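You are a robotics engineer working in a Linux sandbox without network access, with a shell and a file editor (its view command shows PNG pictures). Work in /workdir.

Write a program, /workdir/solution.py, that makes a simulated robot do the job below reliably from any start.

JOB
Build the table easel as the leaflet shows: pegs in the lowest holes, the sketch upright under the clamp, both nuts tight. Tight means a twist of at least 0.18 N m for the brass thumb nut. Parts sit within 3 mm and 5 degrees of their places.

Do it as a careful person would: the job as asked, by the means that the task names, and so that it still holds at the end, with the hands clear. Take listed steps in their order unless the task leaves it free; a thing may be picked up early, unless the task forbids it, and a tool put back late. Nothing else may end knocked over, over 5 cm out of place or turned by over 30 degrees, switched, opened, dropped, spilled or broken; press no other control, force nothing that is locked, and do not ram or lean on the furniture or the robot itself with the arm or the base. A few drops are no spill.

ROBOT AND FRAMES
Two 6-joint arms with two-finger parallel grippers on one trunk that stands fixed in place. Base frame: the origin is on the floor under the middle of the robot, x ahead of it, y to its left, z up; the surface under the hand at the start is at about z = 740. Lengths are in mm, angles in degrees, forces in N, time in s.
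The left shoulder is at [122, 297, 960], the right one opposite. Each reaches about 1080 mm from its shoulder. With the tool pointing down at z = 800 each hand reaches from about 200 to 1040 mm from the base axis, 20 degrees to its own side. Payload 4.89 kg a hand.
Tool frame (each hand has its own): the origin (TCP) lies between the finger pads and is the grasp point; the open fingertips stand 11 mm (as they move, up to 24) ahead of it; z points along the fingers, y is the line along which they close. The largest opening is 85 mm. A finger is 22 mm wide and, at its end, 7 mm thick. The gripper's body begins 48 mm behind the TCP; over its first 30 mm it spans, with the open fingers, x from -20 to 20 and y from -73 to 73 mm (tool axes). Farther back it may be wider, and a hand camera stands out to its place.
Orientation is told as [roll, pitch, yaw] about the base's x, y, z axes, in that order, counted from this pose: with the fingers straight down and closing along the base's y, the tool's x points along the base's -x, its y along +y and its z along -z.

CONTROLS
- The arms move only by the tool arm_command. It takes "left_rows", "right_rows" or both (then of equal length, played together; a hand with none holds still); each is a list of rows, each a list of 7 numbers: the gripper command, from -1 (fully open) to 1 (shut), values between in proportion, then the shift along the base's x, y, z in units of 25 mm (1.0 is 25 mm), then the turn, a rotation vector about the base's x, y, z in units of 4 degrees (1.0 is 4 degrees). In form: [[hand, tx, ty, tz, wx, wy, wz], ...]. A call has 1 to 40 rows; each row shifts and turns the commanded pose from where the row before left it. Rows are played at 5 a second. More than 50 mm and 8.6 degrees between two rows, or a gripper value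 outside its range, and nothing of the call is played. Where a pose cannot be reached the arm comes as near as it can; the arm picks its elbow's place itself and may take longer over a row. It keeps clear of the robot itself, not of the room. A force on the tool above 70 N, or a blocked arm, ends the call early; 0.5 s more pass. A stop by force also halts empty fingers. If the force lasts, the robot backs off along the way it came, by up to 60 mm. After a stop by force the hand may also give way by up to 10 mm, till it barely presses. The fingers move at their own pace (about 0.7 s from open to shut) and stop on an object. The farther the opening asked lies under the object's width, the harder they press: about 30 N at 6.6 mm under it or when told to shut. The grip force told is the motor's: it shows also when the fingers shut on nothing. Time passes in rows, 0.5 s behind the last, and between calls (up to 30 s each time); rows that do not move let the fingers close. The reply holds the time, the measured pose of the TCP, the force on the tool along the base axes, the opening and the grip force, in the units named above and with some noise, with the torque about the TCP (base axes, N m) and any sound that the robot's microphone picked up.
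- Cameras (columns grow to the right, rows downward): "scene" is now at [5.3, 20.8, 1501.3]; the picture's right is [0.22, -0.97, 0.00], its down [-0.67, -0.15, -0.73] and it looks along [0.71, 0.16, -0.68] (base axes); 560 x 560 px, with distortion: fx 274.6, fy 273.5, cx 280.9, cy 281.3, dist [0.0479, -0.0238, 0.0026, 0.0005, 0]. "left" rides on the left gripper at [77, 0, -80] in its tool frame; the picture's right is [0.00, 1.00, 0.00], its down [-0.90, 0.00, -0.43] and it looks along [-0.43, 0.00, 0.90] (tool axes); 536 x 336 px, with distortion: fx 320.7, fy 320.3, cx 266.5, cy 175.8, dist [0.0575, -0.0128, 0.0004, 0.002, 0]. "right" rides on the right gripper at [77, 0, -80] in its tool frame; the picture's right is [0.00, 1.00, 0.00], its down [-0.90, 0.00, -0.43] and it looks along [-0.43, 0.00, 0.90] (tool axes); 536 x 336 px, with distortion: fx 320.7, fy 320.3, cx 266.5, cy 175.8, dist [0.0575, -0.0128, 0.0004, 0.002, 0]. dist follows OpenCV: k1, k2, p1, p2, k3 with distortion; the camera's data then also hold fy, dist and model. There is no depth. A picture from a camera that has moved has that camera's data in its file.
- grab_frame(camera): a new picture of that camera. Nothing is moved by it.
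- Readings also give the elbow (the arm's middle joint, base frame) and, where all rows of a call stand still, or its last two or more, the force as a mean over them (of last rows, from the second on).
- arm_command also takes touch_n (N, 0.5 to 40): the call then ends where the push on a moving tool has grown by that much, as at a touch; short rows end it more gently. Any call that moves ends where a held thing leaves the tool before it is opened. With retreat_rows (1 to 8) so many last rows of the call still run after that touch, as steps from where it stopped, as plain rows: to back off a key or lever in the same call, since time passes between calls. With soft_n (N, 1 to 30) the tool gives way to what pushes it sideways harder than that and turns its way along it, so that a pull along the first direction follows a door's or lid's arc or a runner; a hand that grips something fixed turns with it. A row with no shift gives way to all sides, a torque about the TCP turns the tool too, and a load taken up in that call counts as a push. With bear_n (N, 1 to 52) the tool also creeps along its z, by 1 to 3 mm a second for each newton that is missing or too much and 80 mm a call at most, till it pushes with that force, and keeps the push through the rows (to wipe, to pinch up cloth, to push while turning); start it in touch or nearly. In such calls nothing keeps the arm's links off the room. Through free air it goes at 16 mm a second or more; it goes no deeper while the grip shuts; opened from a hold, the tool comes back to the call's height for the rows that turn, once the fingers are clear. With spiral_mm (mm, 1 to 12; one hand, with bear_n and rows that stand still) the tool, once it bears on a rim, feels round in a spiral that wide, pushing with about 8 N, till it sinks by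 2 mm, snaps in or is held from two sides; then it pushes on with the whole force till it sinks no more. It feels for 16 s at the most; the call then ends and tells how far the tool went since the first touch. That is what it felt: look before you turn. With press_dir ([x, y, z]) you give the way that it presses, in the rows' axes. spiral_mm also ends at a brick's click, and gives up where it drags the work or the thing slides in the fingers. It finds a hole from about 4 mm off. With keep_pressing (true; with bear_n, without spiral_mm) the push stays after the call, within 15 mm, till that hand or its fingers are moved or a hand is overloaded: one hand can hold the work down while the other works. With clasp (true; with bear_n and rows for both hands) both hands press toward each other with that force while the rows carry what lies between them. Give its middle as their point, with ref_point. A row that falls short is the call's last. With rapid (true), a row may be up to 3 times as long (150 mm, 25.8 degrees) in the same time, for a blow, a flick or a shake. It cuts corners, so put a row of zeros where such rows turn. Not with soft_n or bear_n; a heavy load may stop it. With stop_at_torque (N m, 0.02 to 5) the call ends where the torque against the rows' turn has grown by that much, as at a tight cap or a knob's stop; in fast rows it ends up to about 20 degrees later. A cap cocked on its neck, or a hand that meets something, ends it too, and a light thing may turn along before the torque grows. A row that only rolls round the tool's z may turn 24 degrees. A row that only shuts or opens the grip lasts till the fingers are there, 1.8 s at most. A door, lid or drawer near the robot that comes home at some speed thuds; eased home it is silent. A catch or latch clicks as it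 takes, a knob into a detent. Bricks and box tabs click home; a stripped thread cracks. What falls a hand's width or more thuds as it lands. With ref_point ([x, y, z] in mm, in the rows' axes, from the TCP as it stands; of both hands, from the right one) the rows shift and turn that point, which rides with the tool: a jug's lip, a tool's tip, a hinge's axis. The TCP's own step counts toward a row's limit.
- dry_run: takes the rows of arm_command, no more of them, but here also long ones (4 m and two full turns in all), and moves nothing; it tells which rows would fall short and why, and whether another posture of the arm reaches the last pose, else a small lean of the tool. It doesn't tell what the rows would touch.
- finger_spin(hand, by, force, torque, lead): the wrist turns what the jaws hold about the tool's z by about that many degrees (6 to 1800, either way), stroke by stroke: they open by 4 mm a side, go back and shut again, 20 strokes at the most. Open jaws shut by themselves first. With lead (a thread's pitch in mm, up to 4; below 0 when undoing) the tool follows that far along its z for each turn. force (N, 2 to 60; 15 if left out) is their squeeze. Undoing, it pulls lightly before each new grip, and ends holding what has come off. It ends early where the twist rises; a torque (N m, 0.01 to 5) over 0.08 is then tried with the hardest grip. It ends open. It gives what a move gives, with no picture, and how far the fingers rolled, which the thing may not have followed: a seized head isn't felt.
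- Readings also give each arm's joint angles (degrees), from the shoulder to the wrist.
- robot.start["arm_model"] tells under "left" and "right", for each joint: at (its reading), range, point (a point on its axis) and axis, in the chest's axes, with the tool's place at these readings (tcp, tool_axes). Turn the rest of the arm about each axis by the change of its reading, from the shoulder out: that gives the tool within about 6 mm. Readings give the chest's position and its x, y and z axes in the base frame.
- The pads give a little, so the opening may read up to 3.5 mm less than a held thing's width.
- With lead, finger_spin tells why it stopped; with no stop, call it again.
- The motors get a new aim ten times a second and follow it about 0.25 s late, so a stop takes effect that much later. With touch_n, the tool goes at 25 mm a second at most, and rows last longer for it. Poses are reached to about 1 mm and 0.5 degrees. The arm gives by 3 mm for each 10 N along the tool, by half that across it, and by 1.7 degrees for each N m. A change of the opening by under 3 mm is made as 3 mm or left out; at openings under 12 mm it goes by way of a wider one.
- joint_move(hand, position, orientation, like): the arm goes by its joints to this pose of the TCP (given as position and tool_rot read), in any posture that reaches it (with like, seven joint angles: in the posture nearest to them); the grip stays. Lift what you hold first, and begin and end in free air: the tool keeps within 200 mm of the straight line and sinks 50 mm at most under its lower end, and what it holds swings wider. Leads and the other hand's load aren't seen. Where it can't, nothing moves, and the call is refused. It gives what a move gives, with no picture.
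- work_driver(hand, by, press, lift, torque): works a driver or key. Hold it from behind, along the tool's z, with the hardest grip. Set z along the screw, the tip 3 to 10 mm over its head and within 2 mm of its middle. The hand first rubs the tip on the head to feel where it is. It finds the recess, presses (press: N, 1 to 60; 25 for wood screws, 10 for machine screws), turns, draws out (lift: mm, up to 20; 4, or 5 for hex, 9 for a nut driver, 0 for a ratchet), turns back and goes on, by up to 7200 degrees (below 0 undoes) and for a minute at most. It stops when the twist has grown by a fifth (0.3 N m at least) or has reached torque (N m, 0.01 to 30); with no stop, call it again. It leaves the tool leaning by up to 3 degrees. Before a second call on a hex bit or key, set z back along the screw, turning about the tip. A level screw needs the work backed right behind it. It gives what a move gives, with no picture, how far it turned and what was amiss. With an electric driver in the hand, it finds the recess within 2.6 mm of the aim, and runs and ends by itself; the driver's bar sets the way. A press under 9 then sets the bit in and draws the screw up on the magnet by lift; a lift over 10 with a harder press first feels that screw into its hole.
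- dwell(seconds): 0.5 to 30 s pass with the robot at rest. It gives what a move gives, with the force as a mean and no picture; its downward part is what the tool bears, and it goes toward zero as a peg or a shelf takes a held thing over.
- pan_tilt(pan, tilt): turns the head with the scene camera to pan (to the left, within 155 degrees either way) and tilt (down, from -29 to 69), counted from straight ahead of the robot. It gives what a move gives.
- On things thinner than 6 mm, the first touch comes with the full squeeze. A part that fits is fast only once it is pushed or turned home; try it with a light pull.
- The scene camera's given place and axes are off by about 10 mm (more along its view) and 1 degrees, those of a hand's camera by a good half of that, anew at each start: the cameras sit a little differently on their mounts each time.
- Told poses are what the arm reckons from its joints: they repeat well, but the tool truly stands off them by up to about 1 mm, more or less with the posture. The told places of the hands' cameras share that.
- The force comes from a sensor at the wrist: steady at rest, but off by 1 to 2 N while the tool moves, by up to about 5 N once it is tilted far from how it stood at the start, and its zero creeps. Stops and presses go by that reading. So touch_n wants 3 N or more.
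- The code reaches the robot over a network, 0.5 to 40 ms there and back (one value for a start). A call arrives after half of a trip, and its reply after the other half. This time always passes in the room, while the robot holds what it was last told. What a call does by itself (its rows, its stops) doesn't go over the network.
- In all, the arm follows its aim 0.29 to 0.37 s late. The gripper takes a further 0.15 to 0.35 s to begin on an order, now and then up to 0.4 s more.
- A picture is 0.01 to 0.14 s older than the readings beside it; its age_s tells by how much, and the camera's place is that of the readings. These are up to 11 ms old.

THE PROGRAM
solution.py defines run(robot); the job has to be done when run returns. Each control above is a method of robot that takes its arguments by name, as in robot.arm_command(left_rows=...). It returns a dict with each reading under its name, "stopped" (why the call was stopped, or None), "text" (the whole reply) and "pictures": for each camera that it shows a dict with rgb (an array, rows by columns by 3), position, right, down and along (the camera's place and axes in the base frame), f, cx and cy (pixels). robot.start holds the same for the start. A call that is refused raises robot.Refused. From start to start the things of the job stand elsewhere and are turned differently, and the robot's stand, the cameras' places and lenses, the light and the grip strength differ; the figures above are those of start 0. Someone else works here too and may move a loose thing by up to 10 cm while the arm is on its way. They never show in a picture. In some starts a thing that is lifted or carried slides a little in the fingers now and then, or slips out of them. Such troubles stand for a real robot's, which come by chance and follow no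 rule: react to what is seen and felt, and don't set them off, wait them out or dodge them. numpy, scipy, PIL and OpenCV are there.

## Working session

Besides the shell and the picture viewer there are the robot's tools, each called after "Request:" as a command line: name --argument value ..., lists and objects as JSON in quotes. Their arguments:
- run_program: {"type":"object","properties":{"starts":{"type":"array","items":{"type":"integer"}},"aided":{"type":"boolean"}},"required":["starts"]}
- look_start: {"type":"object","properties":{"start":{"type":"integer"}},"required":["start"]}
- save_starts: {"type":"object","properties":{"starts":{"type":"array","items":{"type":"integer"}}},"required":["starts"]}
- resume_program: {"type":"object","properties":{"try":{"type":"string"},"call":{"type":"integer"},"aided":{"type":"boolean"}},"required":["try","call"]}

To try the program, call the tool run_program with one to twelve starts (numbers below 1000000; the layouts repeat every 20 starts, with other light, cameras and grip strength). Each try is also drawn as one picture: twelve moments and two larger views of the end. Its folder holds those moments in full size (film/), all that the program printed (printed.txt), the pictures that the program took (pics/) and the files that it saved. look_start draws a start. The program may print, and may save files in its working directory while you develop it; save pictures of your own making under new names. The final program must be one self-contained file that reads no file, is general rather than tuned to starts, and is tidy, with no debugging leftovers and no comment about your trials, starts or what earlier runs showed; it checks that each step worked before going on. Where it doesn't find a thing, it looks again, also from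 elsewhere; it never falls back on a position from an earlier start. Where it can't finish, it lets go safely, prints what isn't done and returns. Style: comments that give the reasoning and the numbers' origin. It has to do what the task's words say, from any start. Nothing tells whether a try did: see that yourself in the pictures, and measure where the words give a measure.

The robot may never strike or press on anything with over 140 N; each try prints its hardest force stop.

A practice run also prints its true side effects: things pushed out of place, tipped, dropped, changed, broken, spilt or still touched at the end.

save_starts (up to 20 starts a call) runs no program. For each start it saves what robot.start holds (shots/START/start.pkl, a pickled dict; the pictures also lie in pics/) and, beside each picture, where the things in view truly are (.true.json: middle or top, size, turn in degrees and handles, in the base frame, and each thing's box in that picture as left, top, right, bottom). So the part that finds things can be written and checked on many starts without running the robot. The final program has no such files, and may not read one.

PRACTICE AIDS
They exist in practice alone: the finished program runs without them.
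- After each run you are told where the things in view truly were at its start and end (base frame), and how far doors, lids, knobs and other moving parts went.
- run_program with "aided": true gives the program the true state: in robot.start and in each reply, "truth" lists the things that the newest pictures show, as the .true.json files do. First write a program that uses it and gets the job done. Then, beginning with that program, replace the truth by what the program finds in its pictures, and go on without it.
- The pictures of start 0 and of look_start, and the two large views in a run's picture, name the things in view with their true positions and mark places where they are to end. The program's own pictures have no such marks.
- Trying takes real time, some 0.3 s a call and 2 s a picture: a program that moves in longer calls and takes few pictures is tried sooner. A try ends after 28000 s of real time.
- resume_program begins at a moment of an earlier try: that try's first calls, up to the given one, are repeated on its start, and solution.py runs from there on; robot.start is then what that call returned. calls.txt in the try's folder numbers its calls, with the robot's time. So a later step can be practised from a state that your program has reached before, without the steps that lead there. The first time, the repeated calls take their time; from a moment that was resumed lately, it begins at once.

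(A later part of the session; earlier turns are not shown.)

Request:
run_program --starts '[161,162,163,164,165,166,167,168]' --aided true

```text
start 161: the program ran to its end; ended at 1642 s after 762 calls; force stops 0; side effects: none; picture: runs/047_start161/film.png
truly, at the start (base frame, mm): easel base middle [820.0, -38.0, 770.0], turned -57.0 degrees; canvas ledge middle [789.0, 325.0, 749.0], turned -91.0 degrees; sketched canvas middle [934.0, -282.0, 811.0], turned -60.0 degrees; canvas clamp middle [879.0, 247.0, 749.0], turned -99.0 degrees; top rail middle [975.0, 246.0, 746.0], turned -88.0 degrees; steel water cup middle [635.0, -282.0, 765.0], turned 2.0 degrees; easel upright middle [635.0, 279.0, 748.0], turned 1.0 degrees; ledge peg middle [653.0, -72.0, 764.0], turned 18.0 degrees; brass washer middle [737.0, -239.0, 769.0], turned -83.0 degrees; easel upright middle [686.0, 250.0, 748.0], turned 0.0 degrees; ledge peg middle [637.0, -152.0, 764.0], turned 119.0 degrees; brass washer middle [744.0, -294.0, 769.0], turned -83.0 degrees; brass thumb nut middle [750.0, -369.0, 767.0], turned -83.0 degrees; brass thumb nut middle [806.0, -361.0, 767.0], turned -83.0 degrees; small parts block middle [770.0, -305.0, 754.0], turned -83.0 degrees; canvas holder middle [934.0, -282.0, 755.0], turned -60.0 degrees
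truly, at the end (base frame, mm): easel base middle [665.0, -1.0, 770.0], turned -90.0 degrees; canvas ledge middle [693.0, -1.0, 846.0], turned -90.0 degrees; sketched canvas middle [698.0, -1.0, 912.0], turned -90.0 degrees; canvas clamp middle [718.0, 0.0, 976.0], turned -90.0 degrees; top rail middle [732.0, -1.0, 999.0], turned -90.0 degrees; steel water cup middle [615.0, -82.0, 774.0], turned -21.0 degrees; easel upright middle [710.0, 59.0, 888.0], turned -91.0 degrees; ledge peg middle [683.0, -60.0, 831.0], turned -107.0 degrees; easel upright middle [710.0, -60.0, 888.0], turned -91.0 degrees; ledge peg middle [683.0, 60.0, 831.0], turned -16.0 degrees; brass washer middle [732.0, -61.0, 1006.0], turned -157.0 degrees; brass thumb nut middle [734.0, -60.0, 1014.0], turned -164.0 degrees; brass thumb nut middle [734.0, 59.0, 1014.0], turned -94.0 degrees
turning ledge [-90.  -0.  -0.] nutflip cup side
While making room: parts were laid down overturned.
While fitting the peg: the peg has slipped out of the fingers.
While fitting the nut: the nut has slipped out of the fingers.
The easel is built.

start 162: the program ran to its end; ended at 1444 s after 647 calls; force stops 0; side effects: none; picture: runs/047_start162/film.png
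truly, at the start (base frame, mm): easel base middle [864.0, -30.0, 770.0], turned -2.0 degrees; canvas ledge middle [744.0, 293.0, 749.0], turned -91.0 degrees; sketched canvas middle [898.0, -240.0, 811.0], turned -118.0 degrees; canvas clamp middle [908.0, 265.0, 749.0], turned -95.0 degrees; top rail middle [805.0, 100.0, 746.0], turned 169.0 degrees; steel water cup middle [670.0, 77.0, 765.0], turned 1.0 degrees; easel upright middle [594.0, 305.0, 748.0], turned 0.0 degrees; ledge peg middle [685.0, -205.0, 764.0], turned -137.0 degrees; brass washer middle [677.0, -278.0, 769.0], turned -87.0 degrees; easel upright middle [665.0, 318.0, 748.0], turned 6.0 degrees; ledge peg middle [690.0, -41.0, 764.0], turned -59.0 degrees; brass washer middle [679.0, -333.0, 769.0], turned -87.0 degrees; brass thumb nut middle [679.0, -408.0, 767.0], turned -87.0 degrees; brass thumb nut middle [735.0, -405.0, 767.0], turned -87.0 degrees; small parts block middle [704.0, -346.0, 754.0], turned -87.0 degrees
truly, at the end (base frame, mm): easel base middle [617.0, -50.0, 770.0], turned -90.0 degrees; canvas ledge middle [646.0, -50.0, 845.0], turned -90.0 degrees; sketched canvas middle [652.0, -50.0, 912.0], turned -90.0 degrees; canvas clamp middle [672.0, -50.0, 976.0], turned -90.0 degrees; top rail middle [686.0, -50.0, 998.0], turned -91.0 degrees; steel water cup middle [566.0, -132.0, 774.0], turned -26.0 degrees; easel upright middle [664.0, 9.0, 888.0], turned -90.0 degrees; easel upright middle [663.0, -110.0, 888.0], turned -90.0 degrees; ledge peg middle [635.0, -110.0, 831.0], turned 90.0 degrees; brass thumb nut middle [689.0, 9.0, 1014.0], turned 80.0 degrees; brass thumb nut middle [688.0, -110.0, 1014.0], turned 176.0 degrees
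turning clamp [90.  0.  0.] nutflip cup flip
While making room: the nut is not where it was.
The easel is built.

start 163: the program ran to its end; ended at 1265 s after 577 calls; force stops 0; side effects: none; picture: runs/047_start163/film.png
truly, at the start (base frame, mm): easel base middle [697.0, 21.0, 770.0], turned -61.0 degrees; canvas ledge middle [695.0, 394.0, 749.0], turned 89.0 degrees; sketched canvas middle [832.0, -256.0, 811.0], turned -76.0 degrees; canvas clamp middle [789.0, 333.0, 749.0], turned -89.0 degrees; top rail middle [853.0, 297.0, 746.0], turned -91.0 degrees; steel water cup middle [726.0, -383.0, 765.0], turned -4.0 degrees; easel upright middle [537.0, 342.0, 748.0], turned 12.0 degrees; ledge peg middle [878.0, -40.0, 764.0], turned -96.0 degrees; brass washer middle [568.0, -176.0, 769.0], turned -89.0 degrees; easel upright middle [610.0, 311.0, 748.0], turned 2.0 degrees; ledge peg middle [899.0, -111.0, 764.0], turned 118.0 degrees; brass washer middle [569.0, -231.0, 769.0], turned -89.0 degrees; brass thumb nut middle [567.0, -306.0, 767.0], turned -89.0 degrees; brass thumb nut middle [623.0, -305.0, 767.0], turned -89.0 degrees; small parts block middle [593.0, -245.0, 754.0], turned -89.0 degrees
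truly, at the end (base frame, mm): easel base middle [596.0, -1.0, 770.0], turned -90.0 degrees; canvas ledge middle [625.0, 0.0, 845.0], turned -90.0 degrees; sketched canvas middle [630.0, 1.0, 912.0], turned -90.0 degrees; canvas clamp middle [650.0, 0.0, 976.0], turned -90.0 degrees; top rail middle [664.0, -1.0, 998.0], turned -90.0 degrees; steel water cup middle [546.0, -83.0, 774.0], turned -19.0 degrees; easel upright middle [642.0, 60.0, 888.0], turned -91.0 degrees; easel upright middle [642.0, -60.0, 888.0], turned -90.0 degrees; ledge peg middle [615.0, -60.0, 831.0], turned -86.0 degrees; brass thumb nut middle [666.0, 60.0, 1014.0], turned -14.0 degrees; brass thumb nut middle [666.0, -60.0, 1014.0], turned -102.0 degrees
turning clamp [180.   0.   0.] pegwall cup flip
While making room: the cup is not where it was.
The easel is built.

start 164: the program ran to its end; ended at 1432 s after 635 calls; force stops 0; side effects: none; picture: runs/047_start164/film.png
truly, at the start (base frame, mm): easel base middle [846.0, 64.0, 770.0], turned -88.0 degrees; canvas ledge middle [810.0, 353.0, 749.0], turned -107.0 degrees; sketched canvas middle [860.0, -167.0, 811.0], turned -92.0 degrees; canvas clamp middle [907.0, 445.0, 749.0], turned 89.0 degrees; top rail middle [965.0, 323.0, 746.0], turned 90.0 degrees; steel water cup middle [645.0, 161.0, 765.0], turned -95.0 degrees; easel upright middle [635.0, 396.0, 748.0], turned 5.0 degrees; brass washer middle [700.0, -121.0, 769.0], turned -92.0 degrees; easel upright middle [708.0, 421.0, 748.0], turned 4.0 degrees; ledge peg middle [619.0, -163.0, 764.0], turned 67.0 degrees; brass washer middle [698.0, -176.0, 769.0], turned -92.0 degrees; brass thumb nut middle [691.0, -250.0, 767.0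], turned -92.0 degrees; brass thumb nut middle [747.0, -252.0, 767.0], turned -92.0 degrees; small parts block middle [721.0, -191.0, 754.0], turned -92.0 degrees; canvas holder middle [860.0, -167.0, 755.0], turned -92.0 degrees
truly, at the end (base frame, mm): easel base middle [665.0, 100.0, 770.0], turned -91.0 degrees; canvas ledge middle [695.0, 100.0, 845.0], turned -91.0 degrees; sketched canvas middle [700.0, 99.0, 912.0], turned -90.0 degrees; canvas clamp middle [721.0, 99.0, 976.0], turned -91.0 degrees; top rail middle [735.0, 100.0, 998.0], turned 89.0 degrees; steel water cup middle [614.0, 18.0, 774.0], turned -67.0 degrees; easel upright middle [712.0, 40.0, 888.0], turned -90.0 degrees; ledge peg middle [684.0, 40.0, 831.0], turned 94.0 degrees; brass washer middle [736.0, 159.0, 1005.0], turned 152.0 degrees; easel upright middle [713.0, 160.0, 888.0], turned -90.0 degrees; ledge peg middle [685.0, 160.0, 831.0], turned -68.0 degrees; brass thumb nut middle [737.0, 159.0, 1014.0], turned -57.0 degrees; brass thumb nut middle [736.0, 40.0, 1014.0], turned -165.0 degrees
turning clamp [90.  0.  0.] nutwall cup side
While making room: parts were laid down overturned.
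The easel is built.

start 165: the program ran to its end; ended at 1318 s after 607 calls; force stops 0; side effects: none; picture: runs/047_start165/film.png
truly, at the start (base frame, mm): easel base middle [932.0, 49.0, 770.0], turned -175.0 degrees; canvas ledge middle [689.0, 314.0, 749.0], turned -86.0 degrees; sketched canvas middle [866.0, -171.0, 811.0], turned -80.0 degrees; canvas clamp middle [839.0, 271.0, 749.0], turned -84.0 degrees; top rail middle [858.0, 476.0, 746.0], turned -99.0 degrees; steel water cup middle [735.0, 87.0, 765.0], turned 91.0 degrees; easel upright middle [583.0, 435.0, 748.0], turned -1.0 degrees; ledge peg middle [561.0, -305.0, 764.0], turned 68.0 degrees; brass washer middle [588.0, -53.0, 769.0], turned -105.0 degrees; easel upright middle [627.0, 383.0, 748.0], turned 1.0 degrees; ledge peg middle [698.0, -190.0, 764.0], turned -15.0 degrees; brass washer middle [574.0, -106.0, 769.0], turned -105.0 degrees; brass thumb nut middle [551.0, -177.0, 767.0], turned -105.0 degrees; brass thumb nut middle [605.0, -192.0, 767.0], turned -105.0 degrees; small parts block middle [593.0, -126.0, 754.0], turned -105.0 degrees; canvas holder middle [866.0, -171.0, 755.0], turned -80.0 degrees
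truly, at the end (base frame, mm): easel base middle [586.0, 130.0, 770.0], turned -80.0 degrees; canvas ledge middle [615.0, 135.0, 846.0], turned -80.0 degrees; sketched canvas middle [619.0, 135.0, 912.0], turned -80.0 degrees; canvas clamp middle [641.0, 140.0, 976.0], turned -80.0 degrees; top rail middle [655.0, 142.0, 998.0], turned 100.0 degrees; steel water cup middle [551.0, 41.0, 774.0], turned 149.0 degrees; easel upright middle [643.0, 80.0, 888.0], turned -80.0 degrees; ledge peg middle [615.0, 75.0, 831.0], turned -133.0 degrees; easel upright middle [621.0, 197.0, 888.0], turned -80.0 degrees; brass thumb nut middle [667.0, 84.0, 1014.0], turned -76.0 degrees; brass thumb nut middle [646.0, 202.0, 1014.0], turned 154.0 degrees
turning ledge [-90.  -0.  -0.] nutflip cup side
While making room: parts were laid down overturned.
The easel is built.

start 166: the program ran to its end; ended at 1563 s after 691 calls; force stops 0; side effects: none; picture: runs/047_start166/film.png
truly, at the start (base frame, mm): easel base middle [816.0, 27.0, 770.0], turned -82.0 degrees; canvas ledge middle [752.0, 315.0, 749.0], turned -89.0 degrees; sketched canvas middle [828.0, -265.0, 811.0], turned -109.0 degrees; canvas clamp middle [822.0, 295.0, 749.0], turned -90.0 degrees; top rail middle [879.0, 314.0, 746.0], turned -90.0 degrees; steel water cup middle [669.0, 1.0, 765.0], turned -102.0 degrees; easel upright middle [575.0, 291.0, 748.0], turned 7.0 degrees; ledge peg middle [767.0, -135.0, 764.0], turned -99.0 degrees; brass washer middle [640.0, -261.0, 769.0], turned -90.0 degrees; easel upright middle [639.0, 329.0, 748.0], turned 5.0 degrees; ledge peg middle [695.0, -151.0, 764.0], turned 86.0 degrees; brass washer middle [640.0, -316.0,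 769.0], turned -90.0 degrees; brass thumb nut middle [636.0, -391.0, 767.0], turned -90.0 degrees; brass thumb nut middle [692.0, -391.0, 767.0], turned -90.0 degrees; small parts block middle [664.0, -331.0, 754.0], turned -90.0 degrees
truly, at the end (base frame, mm): easel base middle [615.0, 0.0, 770.0], turned -90.0 degrees; canvas ledge middle [645.0, 0.0, 846.0], turned -90.0 degrees; sketched canvas middle [651.0, -2.0, 912.0], turned -90.0 degrees; canvas clamp middle [671.0, 0.0, 976.0], turned -90.0 degrees; top rail middle [685.0, 0.0, 998.0], turned 90.0 degrees; steel water cup middle [565.0, -82.0, 774.0], turned -128.0 degrees; easel upright middle [662.0, -60.0, 888.0], turned -90.0 degrees; ledge peg middle [634.0, -60.0, 831.0], turned 88.0 degrees; easel upright middle [662.0, 59.0, 888.0], turned -90.0 degrees; ledge peg middle [634.0, 60.0, 831.0], turned -96.0 degrees; brass thumb nut middle [687.0, 59.0, 1014.0], turned -72.0 degrees; brass thumb nut middle [687.0, -60.0, 1014.0], turned 169.0 degrees
turning ledge [-90.  -0.  -0.] pegwall cup flip
While making room: parts were laid down overturned.
While fitting the nut: no free way for the right arm.
The easel is built.

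start 167: the program ran to its end; ended at 1733 s after 807 calls; force stops 0; side effects: none; picture: runs/047_start167/film.png
truly, at the start (base frame, mm): easel base middle [677.0, -16.0, 770.0], turned -66.0 degrees; canvas ledge middle [650.0, 279.0, 749.0], turned -86.0 degrees; sketched canvas middle [709.0, -315.0, 811.0], turned -109.0 degrees; canvas clamp middle [726.0, 270.0, 749.0], turned -90.0 degrees; top rail middle [802.0, 309.0, 746.0], turned -73.0 degrees; steel water cup middle [470.0, -336.0, 765.0], turned 32.0 degrees; easel upright middle [497.0, 214.0, 748.0], turned 9.0 degrees; ledge peg middle [833.0, -71.0, 764.0], turned 4.0 degrees; brass washer middle [553.0, -217.0, 769.0], turned -93.0 degrees; easel upright middle [581.0, 326.0, 748.0], turned -4.0 degrees; ledge peg middle [866.0, -226.0, 764.0], turned -84.0 degrees; brass washer middle [550.0, -272.0, 769.0], turned -93.0 degrees; brass thumb nut middle [543.0, -347.0, 767.0], turned -93.0 degrees; brass thumb nut middle [599.0, -349.0, 767.0], turned -93.0 degrees; small parts block middle [574.0, -288.0, 754.0], turned -93.0 degrees; canvas holder middle [709.0, -315.0, 755.0], turned -109.0 degrees
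truly, at the end (base frame, mm): easel base middle [595.0, -50.0, 770.0], turned -90.0 degrees; canvas ledge middle [624.0, -50.0, 846.0], turned -90.0 degrees; sketched canvas middle [630.0, -50.0, 912.0], turned -90.0 degrees; canvas clamp middle [650.0, -50.0, 976.0], turned -90.0 degrees; top rail middle [664.0, -50.0, 998.0], turned 90.0 degrees; steel water cup middle [545.0, -132.0, 774.0], turned 32.0 degrees; easel upright middle [641.0, -110.0, 888.0], turned -90.0 degrees; easel upright middle [641.0, 10.0, 888.0], turned -91.0 degrees; ledge peg middle [614.0, -110.0, 831.0], turned 85.0 degrees; brass thumb nut middle [666.0, -110.0, 1014.0], turned 69.0 degrees; brass thumb nut middle [666.0, 10.0, 1014.0], turned -16.0 degrees
turning ledge [-90.  -0.  -0.] nutwall cup side
While making room: parts were laid down overturned.
While fitting the upright: the fingers met something on the way down to the upright.
While fitting the peg: the peg does not find its hole.
The easel is built.

start 168: the program ran to its end; ended at 1638 s after 795 calls; force stops 0; side effects: ez nut0 on the floor; picture: runs/047_start168/film.png
truly, at the start (base frame, mm): easel base middle [692.0, -49.0, 770.0], turned 160.0 degrees; canvas ledge middle [723.0, 120.0, 749.0], turned 179.0 degrees; sketched canvas middle [800.0, -282.0, 811.0], turned -69.0 degrees; canvas clamp middle [715.0, 286.0, 749.0], turned -109.0 degrees; top rail middle [811.0, 295.0, 746.0], turned -85.0 degrees; steel water cup middle [491.0, 28.0, 765.0], turned -113.0 degrees; easel upright middle [476.0, 262.0, 748.0], turned 8.0 degrees; ledge peg middle [869.0, -120.0, 764.0], turned -12.0 degrees; brass washer middle [617.0, -220.0, 769.0], turned -96.0 degrees; easel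 upright middle [536.0, 330.0, 748.0], turned -1.0 degrees; ledge peg middle [522.0, -54.0, 764.0], turned 177.0 degrees; brass washer middle [611.0, -274.0, 769.0], turned -96.0 degrees; brass thumb nut middle [599.0, -349.0, 767.0], turned -96.0 degrees; brass thumb nut middle [654.0, -355.0, 767.0], turned -96.0 degrees; small parts block middle [633.0, -292.0, 754.0], turned -96.0 degrees
truly, at the end (base frame, mm): easel base middle [635.0, -41.0, 770.0], turned -90.0 degrees; canvas ledge middle [665.0, -41.0, 845.0], turned -90.0 degrees; sketched canvas middle [670.0, -41.0, 912.0], turned -90.0 degrees; canvas clamp middle [691.0, -40.0, 976.0], turned -90.0 degrees; top rail middle [705.0, -40.0, 998.0], turned 90.0 degrees; steel water cup middle [599.0, 423.0, 763.0], turned -92.0 degrees; easel upright middle [682.0, -100.0, 888.0], turned -90.0 degrees; ledge peg middle [655.0, -101.0, 831.0], turned 89.0 degrees; easel upright middle [682.0, 20.0, 888.0], turned -90.0 degrees; brass thumb nut middle [707.0, 20.0, 1014.0], turned 124.0 degrees
turning clamp [180.   0.   0.] nutside cup side
While making room: parts were laid down overturned.
While fitting the nut: no nut is in sight.
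While fitting the nut: no nut is in sight.
While fitting the nut: no nut is in sight.
While fitting the nut: no nut is in sight.
While fitting the nut: no nut is in sight.
While fitting the nut: no nut is in sight.
Not done: fitting the nut; fitting the cup.
```

```bash
cd /workdir/dev; ./sm.sh 047; for s in 161 162 163 164 165 166 167 168; do echo "-- $s $(sed -n '/take canvas/,/checkpoint 9/p' ../runs/047_start$s/log.txt | grep 'result\|SLID' | cut -c8-75 | tr '\n' ' ')"; done; sed -n '/take canvas/,/checkpoint 9/p' ../runs/047_start166/log.txt | cut -c1-150; grep -n 'LAID\|thud' ../runs/047_start168/log.txt | cut -c1-120
```

```text
161:  264.7 parts were laid down overturned ; 478.0 the peg has slipped out of the fingers ;1046.7 the nut has slipped out of the fingers ; stuck 1 spiral 0
162:  267.8 the nut is not where it was ; 708.1 AGAIN -2.30 0 True; stuck 1 spiral 0
163:  188.9 the cup is not where it was ; stuck 1 spiral 0
164:  239.6 parts were laid down overturned ; 668.5 AGAIN -15.76 0 True; stuck 0 spiral 1
165:  236.8 parts were laid down overturned ; stuck 1 spiral 0
166:  297.9 parts were laid down overturned ; 962.1 no free way for the right arm ; stuck 0 spiral 0
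167:  211.6 parts were laid down overturned ; 384.4 the fingers met something on the way down to the upright ; 619.2 the peg does not find its hole ; stuck 4 spiral 2
168:  228.2 parts were laid down overturned ;1084.4 no nut is in sight ;1185.6 no nut is in sight ;1297.0 no nut is in sight ;1427.0 no nut is in sight ;1508.9 no nut is in sight ;1634.0 no nut is in sight ; stuck 0 spiral 1
-- 161   result [-0.51  1.   -0.72 -0.13  0.12 -0.01] 0.95 5 [0.39, 0.35, 0 
-- 162   result [-2.3   0.5  -0.8  -0.28 -0.13  0.06] 0.91 6 [0.37, 0.37, 0   result [-0.3   0.63 -0.72 -0.19 -0.04 -0.15] 0.93 6 [0.37, 0.4, 0. 
-- 163   result [-1.05  0.65 -0.25  0.17 -0.13 -0.19] 0.91 6 [0.43, 0.43, 0 
-- 164   SLID   result [-15.76   1.17  -0.96  -0.71  -0.25  -0.4 ] 0.91 4 [0.91, 0   result [ 0.79  0.84 -0.83 -0.49 -0.14 -0.25] 0.92 4 [0.49, 0.48, 0 
-- 165   result [-0.39  0.36 -0.25 -0.27 -0.31 -0.29] 0.91 4 [0.39, 0.39, 0 
-- 166   result [ 0.93  0.93 -0.58 -0.14 -0.3  -0.19] 0.93 6 [0.41, 0.39, 0 
-- 167   SLID   result [-0.28  0.25 -0.16  0.29  0.12 -0.18] 0.96 6 [0.46, 0.43, 0 
-- 168   SLID   result [ 0.77  0.17 -0.66 -0.07  0.2  -0.03] 0.96 6 [0.36, 0.38, 0 
 734.1 take canvas right merit 0.0 cost 0.0 opening 38
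 737.6   arrived 0.92 0.32
 742.3   arrived 1.48 0.32
 742.3 sight canvas [ 0.09 -0.02  0.08  0.   -0.    0.03] 0.90
 745.5   down [ 0.03  0.53  0.44 -0.2  -0.1   0.3 ] [ 0.2 -0.1  0.1] None 
 747.4   shut [-0.1   0.46  0.24  0.3   0.2   0.3 ] 15.60 28.00 [ 0.03 -0.47 -0.02]
 756.3   arrived 1.54 0.40
 756.3   in hand [ 0.01 -0.12 -0.08  0.   -0.01  0.07] 0.73
 756.3   loose [ 0.01 -0.34 -0.01] 0.73 0.73
 756.3   easel [-0.58 -0.81  1.55 -0.   -0.    0.01] 0.89
 756.3   mate [-0.01  0.05  0.    0.05  0.01  0.  ] 0.44 top [ 0.04 -0.12 -0.  ]
 756.3   mate [ 0.1  -0.31 -0.08 -0.06 -0.03  0.02] 0.81 top [ 0.   -0.09 -0.08]
 762.2      [ 0.48 -0.75 12.01 -0.2  -0.25  0.16] [0. 0. 0.] [0. 0. 0.] 15.60
 763.1      [ 0.19 -0.37  9.48 -0.3  -0.15  0.18] [-0.49 -1.2   0.38] [ 0.12 -0.03  0.01] 15.60
 764.0      [ 0.5  -0.32  6.6  -0.2  -0.15  0.18] [-0.4  -0.38 -0.17] [ 0.09 -0.04  0.01] 15.60
 764.9      [ 0.3  -0.14  5.08 -0.4  -0.15  0.18] [-0.39 -0.98  0.32] [ 0.06  0.02 -0.01] 15.60
 765.8      [ 0.61 -0.29  2.16 -0.3  -0.15  0.18] [ 0.   -0.23  0.16] [-0.02  0.08 -0.  ] 15.60
 766.6      [ 0.12 -0.37 -0.64 -0.2  -0.05  0.2 ] [-0.3  -0.57  0.3 ] [0.15 0.03 0.01] 15.60
 767.5      [ 0.29 -0.34 -1.86 -0.2  -0.03  0.1 ] [-0.31 -0.11  3.24] [ 0.03  0.05 -0.  ] 15.60
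 767.5   landed -1.86 12.00
 785.2   easel [ 0.65  0.3  -0.   -0.   -0.    0.2 ] 0.81
 785.2   result [ 0.93  0.93 -0.58 -0.14 -0.3  -0.19] 0.93 6 [0.41, 0.39, 0.37, 0.93, 0.93, 0.93, 0.94, 0.38, 0.35]
 785.2 == checkpoint 9
63: 160.2 LAID clamp True [597.3  240.   821.86] [-1.  0.  0.]
75: 183.0 LAID clamp True [600.   270.   748.56] [ 0.  0. -1.]
85: 206.1 LAID cup True [600.   420.   762.15] [-1.    0.    0.06]
86: 206.1 LAID nut True
94: 228.2    # right ['heard: thud'] [ 1.92 -0.82 -1.9 ] 38.90
```

```bash
cd /workdir/dev; R=../runs/047_start; sed -n '94,/checkpoint 102/p' ${R}168/log.txt | grep -A1 'hunt nut' | cut -c1-100; echo; grep -B4 'nut is not where' ${R}162/log.txt | cut -c1-120;  grep -B6 'cup is not where' ${R}163/log.txt | cut -c1-120; echo; grep -B14 'no free way' ${R}166/log.txt | cut -c1-140; grep -A40 'no free way' ${R}166/log.txt | grep 'take\|hunt\|close\|check' | cut -c1-120; echo; grep -B5 'met something' ${R}167/log.txt | cut -c1-200; grep -B16 'does not find' ${R}167/log.txt | cut -c1-190; ls ${R}162 | grep -i 'nut\|trouble' | head -4; ls ${R}163 | grep -i 'cup\|trouble' | head -4;  ls ${R}167 | grep -i 'upright\|trouble' | head -4
```

```text
 333.8   hunt nut 0.85 [ 654.53 -354.61  767.36] 5
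 333.8     close 0.91 [ 654.1  -354.78  767.56] tilt 0.00
--
 356.2   hunt nut 0.33 [1075.93  -92.74  772.2 ] 2
 356.2     close 0.30 [1089.11  -92.65  772.28] tilt 90.00

 263.1 LAID nut True
 263.1 take nut right merit 0.0 cost 0.0 opening 48
 267.8   arrived 0.90 0.32
 267.8 sight nut [-0.95  0.38 -0.    0.    0.    0.  ] 0.07
 267.8 TROUBLE the nut is not where it was 
 178.8    # right ['stopped in row 17 (right hand): TOUCH'] [-0.3  0.2  0.7] 46.40
 178.8   set down [0.48 0.56 0.93] [-0.9  0.   1.4] stopped in row 17 (right hand): the force on the tool changed by as 
 182.1 LAID cup True [ 630.  -420.   762.2] [-1.    0.    0.06]
 182.1 take cup right merit -15.0 cost 10.0 opening 69
 188.9   arrived 1.15 0.22
 188.9 sight cup [ 0.9  -0.29  0.01 -0.   -0.    3.13] 0.48
 188.9 TROUBLE the cup is not where it was 

 940.9      [-0.05 -0.05 12.   -0.2  -0.08  0.13] [0. 0. 0.] [0. 0. 0.] 19.20
 941.8      [ 0.57 -0.11  9.87 -0.2  -0.08  0.13] [ 0.16 -0.25 -0.06] [0.03 0.03 0.  ] 19.20
 942.6      [-0.11  0.06  7.19 -0.2  -0.08  0.13] [ 0.54 -0.04 -0.1 ] [0.   0.09 0.01] 19.20
 943.5      [-0.02 -0.48  4.8  -0.18  0.01  0.13] [ 0.31 -0.19 -0.24] [ 0.02  0.06 -0.  ] 19.20
 944.4      [-0.32 -0.62  3.11 -0.2  -0.08  0.13] [ 0.26 -0.17  2.19] [0.04 0.08 0.  ] 19.20
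 945.3      [-0.59 -0.51  3.05 -0.11 -0.11  0.15] [ 0.29 -0.17  6.78] [ 0.06  0.08 -0.  ] 19.20
 945.3   landed 3.05 5.90
 949.1   result [-0.19 -0.84 -0.16  0.23 -0.04  0.  ] 0.74 1 [0.74, 0.19, 0.28]
 949.1 == checkpoint 13
 949.1 take nut right merit -4.8 cost 0.0 opening 48
 955.6   arrived 0.95 0.21
 955.6 sight nut [-0.43  0.25  0.36 -0.    0.   -0.  ] 0.93
 958.6   down [-1.07 -0.1  -0.18  0.    0.2  -0.16] [ 0.5 -0.3 -0.1] None 
 960.5   shut [-1.07 -0.2  -0.18  0.    0.2  -0.16] 26.80 27.40 [ 0.28 -0.36  0.06]
 962.1 TROUBLE no free way for the right arm 
1030.3   hunt cup 0.81 [599.89 510.25 765.08] 5
1030.3     close 0.88 [600.17 510.13 765.26] tilt 180.00
1052.2   hunt nut 0.86 [ 636.07 -391.93  767.68] 5
1052.2     close 0.90 [ 635.64 -392.16  767.65] tilt 0.00
1070.7   hunt nut 0.80 [ 692.29 -390.78  767.68] 5
1070.7     close 0.90 [ 691.75 -391.09  767.77] tilt 0.00
1070.7 == checkpoint 113
1070.7 take nut right merit -4.8 cost 0.0 opening 48

 377.0 take upright left merit -16.7 cost 3.0 opening 31
 381.2   arrived 0.93 0.26
 381.2 sight upright [-0.1   0.1   0.28 -0.    0.    0.07] 0.95
 384.4    # left ['stopped in row 12 (left hand): TOUCH'] [1.7 0.  0.2] 31.20
 384.4   down [ 2.5  -0.4  -6.57  0.01  0.    0.36] [ 1.5  0.4 -0.2] stopped in row 12 (left hand): the force on the tool changed by as much as was asked; the commanded pose now lies on the row's line
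 384.4 TROUBLE the fingers met something on the way down to the upright 
 584.0   guard every row is in reach
 589.7   brace -60 15 -55 30 0 180
 593.4   braced [-0.56 -0.7  -0.71] [-9.18 -1.77 34.35]
 593.4   in hand [-0.23 -0.02 -0.05 -0.   -0.    0.  ] 0.74
 593.4   loose [-0.48  0.06 -0.01] 0.76 0.76
 593.4   easel [-0.14  0.22 -0.65 -0.   -0.   -0.01] 0.77
 593.4   mate [ 0.03  0.04 -0.02  0.1   0.06 -0.  ] 0.92 top [ 0.25 -0.33 -0.02]
 595.7   in hand [-0.16  0.01 -0.05  0.   -0.   -0.  ] 0.74
 595.7   loose [ 0.24 -0.32 -0.  ] 0.74 0.74
 595.7   mate [ 0.02  0.21  0.1  -0.13 -0.02  0.01] 0.91 top [0.19 0.38 0.08]
 599.9      [-0.38 -0.18 17.99 -0.05  0.04 -0.04] [0. 0. 0.] [0. 0. 0.] 14.00
 600.8      [-0.86 -0.54 16.31 -0.15  0.13 -0.08] [-1.5  -0.08  3.45] [ 0.   -0.01 -0.  ] 14.00
 601.6      [-0.68 -0.37 16.06 -0.25  0.03 -0.1 ] [-0.11 -0.48  8.57] [ 0.02  0.03 -0.  ] 14.00
 602.4      [-0.68 -0.33 15.87 -0.25  0.03 -0.1 ] [-0.11  0.35 14.65] [-0.01  0.06 -0.02] 14.00
 619.2    # left ['the left tool went since the first touch: [8.3, 0.1, 3.5]'] [-15.   -0.9   6.2] 14.00
 619.2   spiral [-0.32  5.09  8.41  0.07 -0.43 -0.92] [-8.26 -1.05  3.84]
 619.2 TROUBLE the peg does not find its hole 
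s008_sight_nut.jpg
s009_trouble.jpg
s012_hunt_nut.jpg
s013_hunt_nut.jpg
s004_sight_cup.jpg
s005_sight_cup.jpg
s006_trouble.jpg
s008_hunt_cup.jpg
s006_trouble.jpg
s011_sight_upright.jpg
s012_line_upright.jpg
s013_line_upright.jpg
```

```bash
cd /workdir/runs; for f in $(grep -l 'does not find its hole' 039*/log.txt 04*/log.txt); do echo "== $f"; grep 'measure right\|does not find\|found easel' $f | grep -B1 -A1 'does not find' | cut -c1-130; grep -A8 'does not find' $f | grep 'in hand\|loose\|SLID\|set down' | cut -c1-120; done; echo; grep -h -B4 -A6 '  spiral' 047_start16[478]/log.txt 044_start1[34]*/log.txt | grep -v 'result\|check\|take' | cut -c1-140 | head -70
```

```text
== 044_start148/log.txt
 122.2 measure right 5 0.97 [ 6.69  4.52  1.26 -0.02  0.1  -0.11] [625.65 -50.38 740.43] -89.97
 246.4 TROUBLE the peg does not find its hole 
 303.7   found easel 0.76 [625.49 -50.41 740.14]
 258.0   in hand [ 0.15 -0.03  0.06 -0.    0.    0.  ] 0.56
 258.0   loose [-1.66  1.19 -0.  ] 0.72 0.69
 258.0   SLID
 265.0   set down [ 0.29 -0.04  0.69] [ 2.6 -0.1 -1.6] stopped in row 31 (left hand): the force on the tool changed by a
== 045_start157/log.txt
 533.2   found easel 0.98 [595.02 -20.45 740.32]
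 848.3 TROUBLE the peg does not find its hole 
 924.6   found easel 0.84 [ 603.57 -211.97  740.32]
 860.9   in hand [ 3.82  0.    0.15  0.   -0.   -0.  ] 0.26
 860.9   loose [ 0.37  4.46 -0.  ] 0.64 0.53
 860.9   SLID
 862.4   set down [ 3.38  0.93 43.16] [-3.7 -2.  -4.1] stopped in row 2 (right hand): the force on the tool changed by a
== 047_start167/log.txt
 420.2   found easel 0.91 [594.9  -49.67 739.25]
 619.2 TROUBLE the peg does not find its hole 
 679.6   found easel 0.90 [594.67 -49.67 738.61]
 633.7   in hand [ 1.01  0.08 -0.02  0.01 -0.   -0.  ] 0.60
 633.7   loose [ 2.09 -0.72 -0.  ] 0.74 0.73
 633.7   SLID
 641.1   set down [ 0.31  0.21 -1.22] [0.9 0.5 1.4] stopped in row 34 (left hand): the force on the tool changed by as m

 549.5      [ 0.1   0.2  18.19  0.19 -0.05  0.02] [0. 0. 0.] [0. 0. 0.] 14.00
 550.4      [-0.16 -0.2  16.82  0.19 -0.05  0.02] [-0.53  0.91  3.05] [-0.07 -0.09  0.  ] 14.00
 551.2      [-0.22 -0.38 16.52  0.09 -0.05  0.04] [-1.28  0.32  9.72] [-0.02 -0.07 -0.  ] 14.00
 557.1    # right ['the right tool went since the first touch: [7.1, -1.6, 0.3]', 'stopped in row 5 (right hand): it sank and bears again, o
 557.1   spiral [-1.72  1.15  9.39 -0.2  -0.15  0.1 ] [-6.09  2.9   1.32]
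 557.1      [-1.72  1.15  9.39 -0.2  -0.15  0.1 ] [-0.4  -0.29  7.5 ] [ 0.02 -0.14 -0.  ] 14.00
 557.9      [-1.67  0.86  8.59 -0.31 -0.75  0.24] [0.29 0.52 9.41] [-0.11 -0.1  -0.02] 14.00
 558.7      [-1.62  0.41  4.52 -0.71 -1.24  0.44] [0.27 1.22 9.82] [-0.01 -0.03  0.03] 14.00
 559.6      [-1.6   0.24  0.95 -0.9  -1.24  0.42] [ 0.1  -0.48  9.45] [ 0.   -0.08  0.03] 14.00
 560.4      [-1.42  0.1   0.3  -0.72 -1.24  0.5 ] [-0.1   1.63 16.31] [-0.03 -0.04  0.03] 14.00
 564.3   easel [ 0.26 -0.57 -1.11 -0.   -0.   -0.22] 0.60
--
 600.8      [-0.86 -0.54 16.31 -0.15  0.13 -0.08] [-1.5  -0.08  3.45] [ 0.   -0.01 -0.  ] 14.00
 601.6      [-0.68 -0.37 16.06 -0.25  0.03 -0.1 ] [-0.11 -0.48  8.57] [ 0.02  0.03 -0.  ] 14.00
 602.4      [-0.68 -0.33 15.87 -0.25  0.03 -0.1 ] [-0.11  0.35 14.65] [-0.01  0.06 -0.02] 14.00
 619.2    # left ['the left tool went since the first touch: [8.3, 0.1, 3.5]'] [-15.   -0.9   6.2] 14.00
 619.2   spiral [-0.32  5.09  8.41  0.07 -0.43 -0.92] [-8.26 -1.05  3.84]
 619.2 TROUBLE the peg does not find its hole 
 625.6   arrived 0.99 0.33
 633.7   arrived 3.35 0.26
 633.7   in hand [ 1.01  0.08 -0.02  0.01 -0.   -0.  ] 0.60
 633.7   loose [ 2.09 -0.72 -0.  ] 0.74 0.73
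 633.7   SLID
--
1716.2      [-1.   -0.56  8.58 -0.3   0.21  0.03] [0.89 0.05 0.51] [ 0.    0.07 -0.  ] 47.20
1717.0      [-0.73 -0.25  6.48 -0.4   0.21  0.  ] [ 0.72 -0.27  2.6 ] [-0.02 -0.01  0.02] 47.20
1717.8      [ 0.12 -0.34  5.98 -0.4   0.21  0.  ] [ 1.46 -1.22  6.81] [-0.04  0.11  0.02] 47.20
1725.4    # right ['the right tool went since the first touch: [0.3, -1.6, -7.2]', 'stopped in row 5 (right hand): it sank and bears again, 
1725.4   spiral [ 2.04 -0.12 -1.06  1.43 -1.09  0.  ] [ 0.25 -1.24  4.57]
1725.4      [ 2.04 -0.12 -1.06  1.43 -1.09  0.  ] [ 1.38 -0.96  5.78] [0.17 0.08 0.05] 47.20
1725.4   landed -1.06 2.50
1732.5   arrived 0.42 0.14
1732.5 TRUTH [('easel base', [595.0, -50.0, 770.0], -90.0, 0), ('canvas ledge', [624.0, -50.0, 846.0], -90.0, 10), ('sketched canvas', [630.
--
 513.7      [ 0.05  0.18 16.81  0.35 -0.18  0.1 ] [-0.09  0.46  2.36] [-0.02 -0.   -0.  ] 14.00
 514.6      [ 0.07  0.22 16.5   0.35 -0.08  0.13] [-0.77 -0.98  8.55] [0.03 0.02 0.01] 14.00
 515.5      [ 0.23  0.   16.2   0.65 -0.27  0.12] [-0.03  0.35 16.95] [ 0.07 -0.01 -0.01] 14.00
 521.7    # right ['the right tool went since the first touch: [7.8, -1.4, -1.0]', 'stopped in row 5 (right hand): it sank and bears again, 
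 521.7   spiral [-0.75 -2.2   8.46 -1.25 -0.56  0.11] [-8.22 -0.14  1.09]
 521.7      [-0.75 -2.2   8.46 -1.25 -0.56  0.11] [0.39 0.16 7.53] [ 0.   -0.02 -0.  ] 14.00
 522.5      [-0.86 -2.07  6.5  -1.25 -0.56  0.11] [-0.67 -0.42  6.71] [ 0.02 -0.06 -0.01] 14.00
 523.4      [-0.27 -2.14  2.05 -1.15 -0.56  0.11] [-0.87  0.3   6.77] [ 0.03 -0.07 -0.03] 14.00
 524.3      [-0.88 -2.08  0.82 -1.15 -0.56  0.05] [ 0.14 -0.83  9.33] [ 0.08 -0.03 -0.02] 14.00
 525.1      [-0.66 -2.06  0.55 -0.95 -0.47  0.15] [-1.14 -0.05 14.89] [ 0.11 -0.02  0.02] 14.00
 529.1   easel [-0.07 -0.86 -0.67  0.   -0.    0.08] 0.72
--
 990.3      [ 0.44  0.7   9.97  0.08  0.   -0.  ] [-0.01 -0.22 -0.6 ] [ 0.02 -0.04  0.03] 46.80
 991.2      [ 0.37  0.89  7.97  0.08  0.   -0.  ] [ 0.02 -0.54  0.1 ] [0.08 0.02 0.02] 46.80
 992.1      [ 0.35  0.98  7.58  0.28 -0.1  -0.05] [-1.27 -2.4   6.19] [ 0.2  -0.07 -0.01] 46.80
 998.9    # right ['the right tool went since the first touch: [-0.7, -0.4, -8.3]', 'stopped in row 5 (right hand): it sank and bears again,
 998.9   spiral [ 0.01 -0.01 -0.95 -0.21  0.2  -0.38] [-1.92 -1.38  4.96]
 998.9      [ 0.01 -0.01 -0.95 -0.21  0.2  -0.38] [-1.43 -2.34  5.05] [ 0.18 -0.03  0.06] 46.10
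 998.9   landed -0.95 2.50
1007.2   arrived 0.93 0.36
1007.2 TRUTH [('easel base', [619.0, 77.0, 770.0], -84.0, 0), ('canvas ledge', [649.0, 80.0, 845.0], -84.0, 10), ('sketched canvas', [653.0,
--
 218.2      [-1.   -0.85 16.32 -0.08  0.3   0.11] [-0.29 -0.09  1.13] [ 0.04 -0.06  0.02] 14.10
 219.0      [-0.85 -0.85 15.94 -0.25  0.25  0.1 ] [-0.52 -0.6   6.6 ] [ 0.05 -0.06  0.01] 14.10
 219.8      [-0.96 -0.44 15.44 -0.25  0.25  0.1 ] [-0.46  0.32 13.87] [-0.   -0.09  0.04] 14.10
 225.2    # left ['the left tool went since the first touch: [4.7, -2.3, 0.8]', 'stopped in row 5 (left hand): it sank and bears again, or i
 225.2   spiral [ 1.27  0.7  10.64  0.16  0.14  0.13] [-8.16  3.43  2.58]
 225.2      [ 1.27  0.7  10.64  0.16  0.14  0.13] [-1.21 -0.22  8.14] [-0.   -0.12  0.02] 14.10
 226.1      [ 1.21  0.64  9.64  0.03 -0.13 -0.05] [-0.87  1.46  9.84] [-0.07 -0.04  0.  ] 14.10
 226.9      [ 1.17  0.7   6.5  -0.13 -0.27 -0.02] [-1.2  -0.63 12.63] [ 0.07 -0.09  0.02] 14.10
 227.7      [ 1.35  0.52  2.46  0.03 -0.13 -0.05] [-1.67  1.49 13.31] [-0.07 -0.07  0.02] 14.10
 228.5      [ 1.17  0.58 -0.25 -0.13 -0.27 -0.02] [-0.44  0.02 13.58] [ 0.04 -0.04  0.02] 14.10
 229.3      [ 1.17  0.64 -0.52 -0.26 -0.24 -0.01] [-1.28  1.1  19.29] [-0.08 -0.05  0.02] 14.10
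--
 282.2      [ 0.12  0.04 17.32 -0.11  0.04  0.11] [ 0.41 -0.26  2.2 ] [0.06 0.03 0.02] 13.70
 283.1      [ 0.25 -0.33 17.02  0.02 -0.    0.15] [0.14 1.68 8.56] [0.06 0.03 0.02] 13.70
```

```bash
cd /workdir/dev; cat > t_166.py <<'E'
from t_st import *
W=state('047_start166',13)
kind,place=STEPS[10]
among,hold,thing=W.best_way(kind,place); arm=hold.arm; print(hold.merit,thing.pose[:3,3],W.base.pose[:3,3])
arm.aim=arm.pose=moved(thing.pose@hold.grip.entry,(0,0,HOVER)); arm.opening=0; arm.width=26.8; arm.load=thing; arm.hold=hold
thing.held=inv(hold.grip.tool@shift(-1.07,0,-.18))
f=FITTINGS['nut']; T=W.station(W.base.pose@hold.place,inv(thing.held),f,f.looks[0])
print(arm.posture(arm.aim)[0],arm.posture(T), T[:3,3]); print(W.route(arm,T) is None)
T=W.station(W.base.pose@hold.place,hold.grip.tool,f,f.looks[0]); print(arm.posture(T)[0],arm.slack(arm.posture(T)[0]))
E
python3 t_166.py; python3 - <<'E'
import sys; sys.path.insert(0,'/workdir/dev')
from mont import mont
R='/workdir/runs/047_start'
mont([R+f for f in ('163/s005_sight_cup.jpg','162/s008_sight_nut.jpg','167/s011_sight_upright.jpg','167/s012_line_upright.jpg')],'/workdir/m0.png',2,0.6)
E
```

```text
-4.823917061452978 [ 636.04 -390.88  760.18] [615.55  -0.2  741.48]
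[-10.56  23.94 108.7  132.64  90.    79.6 ] (array([ 25.74,  55.05,  17.27,  62.63,  85.19, 145.63]), array([[ 370.85, -262.35, 1203.35],
       [ 707.18, -100.16, 1322.45],
       [ 652.02,   14.27, 1322.44],
       [ 740.81,   57.14, 1305.62]])) [ 695.48   57.85 1067.84]
False
[ 25.78  55.43  16.58  62.32  85.18 145.67] 4.583016760912386
```

View /workdir/m0.png

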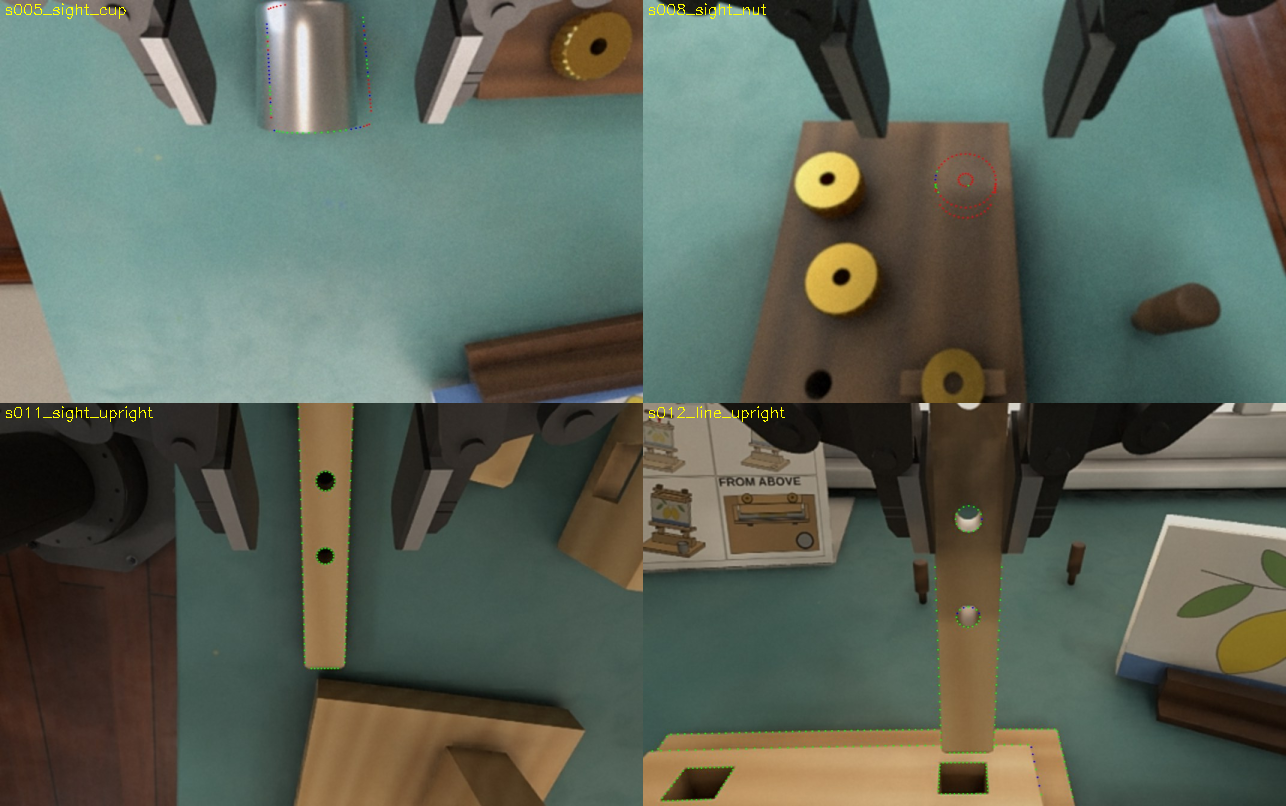

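```bash
cd /workdir/dev; cat > e47.py <<'E'
from ed import *
sub('p9_job.py','''        """Feel round in a spiral for the hole on whose rim the load bears; True if it sank."""
        felt = arm.play([arm.aim] * 5, bear_n=force, spiral_mm=width, press_dir=[float(v) for v in -goal[:3, 2]])
        log("  spiral", untwist(inv(goal) @ arm.pose @ arm.load.held), arm.force)  #DEV
        return "sank" in str(felt)
''','''        """Feel round in a spiral for the hole on whose rim the load bears. Only the depth
        tells whether it is found, as a snug part creeps in too slowly to be felt sinking."""
        arm.play([arm.aim] * 5, bear_n=force, spiral_mm=width, press_dir=[float(v) for v in -goal[:3, 2]])
        log("  spiral", untwist(inv(goal) @ arm.pose @ arm.load.held), arm.force)  #DEV
''')
sub('p9_job.py','''            if thing.kind == "cup" and left > 4 and self.feel(arm, aim, 6, 2.5):
''','''            if thing.kind == "cup" and left > 4:
                self.feel(arm, aim, 6, 2.5)
''')
sub('p9_job.py','''            if not self.feel(arm, goal, 8, 3.5) or self.press(arm, goal, fitting, idle) > fitting.safe:
''','''            self.feel(arm, goal, 8, 3.5)
            if self.press(arm, goal, fitting, idle) > fitting.safe:
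''')
sub('p9_job.py','''        """Back out of close quarters, and put down what a hand still holds."""
        for arm in self.arms:
''','''        """Back out of close quarters, and put down what a hand still holds. That hand goes
        first, while the other may still hold the base."""
        for arm in sorted(self.arms, key=lambda arm: arm.load is None):
''')
sub('p5_arm.py','''    def allows(self, q):
        """Folded any farther at the elbow or the wrist, the arm may meet its own hand."""
        return self.slack(q) >= 3 and''','''    def allows(self, q, spare):
        """Whether the joints are so many degrees off their stops, and the elbow and wrist
        are not folded so far that the arm may meet its own hand."""
        return self.slack(q) >= spare and''')
sub('p6_room.py','''            # A jump of 60 degrees between neighbouring poses means a way across a joint's stop.
            if posture is None or not arm.allows(posture[0]) or (last is not None and np.abs(posture[0] - last).max() > 60):
''','''            # Grips are planned 2 degrees farther from the stops than ways, which must still
            # reach them when the load sits a little off. A jump of 60 degrees between
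            # neighbouring poses means a way across a stop.
            if posture is None or not arm.allows(posture[0], 3 if close else 1) \\
                    or (last is not None and np.abs(posture[0] - last).max() > 60):
''')
E
python3 e47.py; grep -n 'room_along\|clearances(' p*.py | cut -c1-170
```

```text
p6_room.py:104:    def clearances(self, arm, poses, obstacles, width=None, load=None, close=False):
p6_room.py:126:    def room_along(self, *way, enough=-np.inf, **options):
p6_room.py:129:        for room in self.clearances(*way, **options):
p6_room.py:141:        ends = [self.room_along(arm, [T], obstacles, load=load) for T in (start, goal)]
p6_room.py:146:            clear = next((T for T in nearby if self.room_along(arm, [T], obstacles, load=load) > 0), None)
p6_room.py:174:                    if all(room >= need(T, *rule) for T, room in zip(poses, self.clearances(arm, poses, obstacles, load=load))):
p6_room.py:192:        return detour(arm, start, goal, lambda T: T[0, 3] > 350 and self.room_along(arm, [T], obstacles, load=load) >= need(T, 20, 0.1))
p8_hands.py:142:                if failures > 1 or self.room_along(arm, poses[:1], obstacles, hold.grip.width, close=True) < ENOUGH:
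p8_hands.py:147:                    room = self.room_along(arm, poses, obstacles, width, close=True, enough=ENOUGH)
p9_job.py:262:                room = self.room_along(arm, way_in, obstacles, grip.width, close=True, enough=ENOUGH)
p9_job.py:265:                    room = min(room, self.room_along(arm, way_out, obstacles, grip.width + 12, close=True))
p9_job.py:399:            if self.room_along(arm, poses, obstacles, 0, enough=12) < 12 or self.room_along(arm, poses, with_base, 0) < 5:
p9_job.py:595:            if self.room_along(arm, poses, self.obstacles(arm), close=True) > ENOUGH and not arm.play(poses + poses[-1:]):
```

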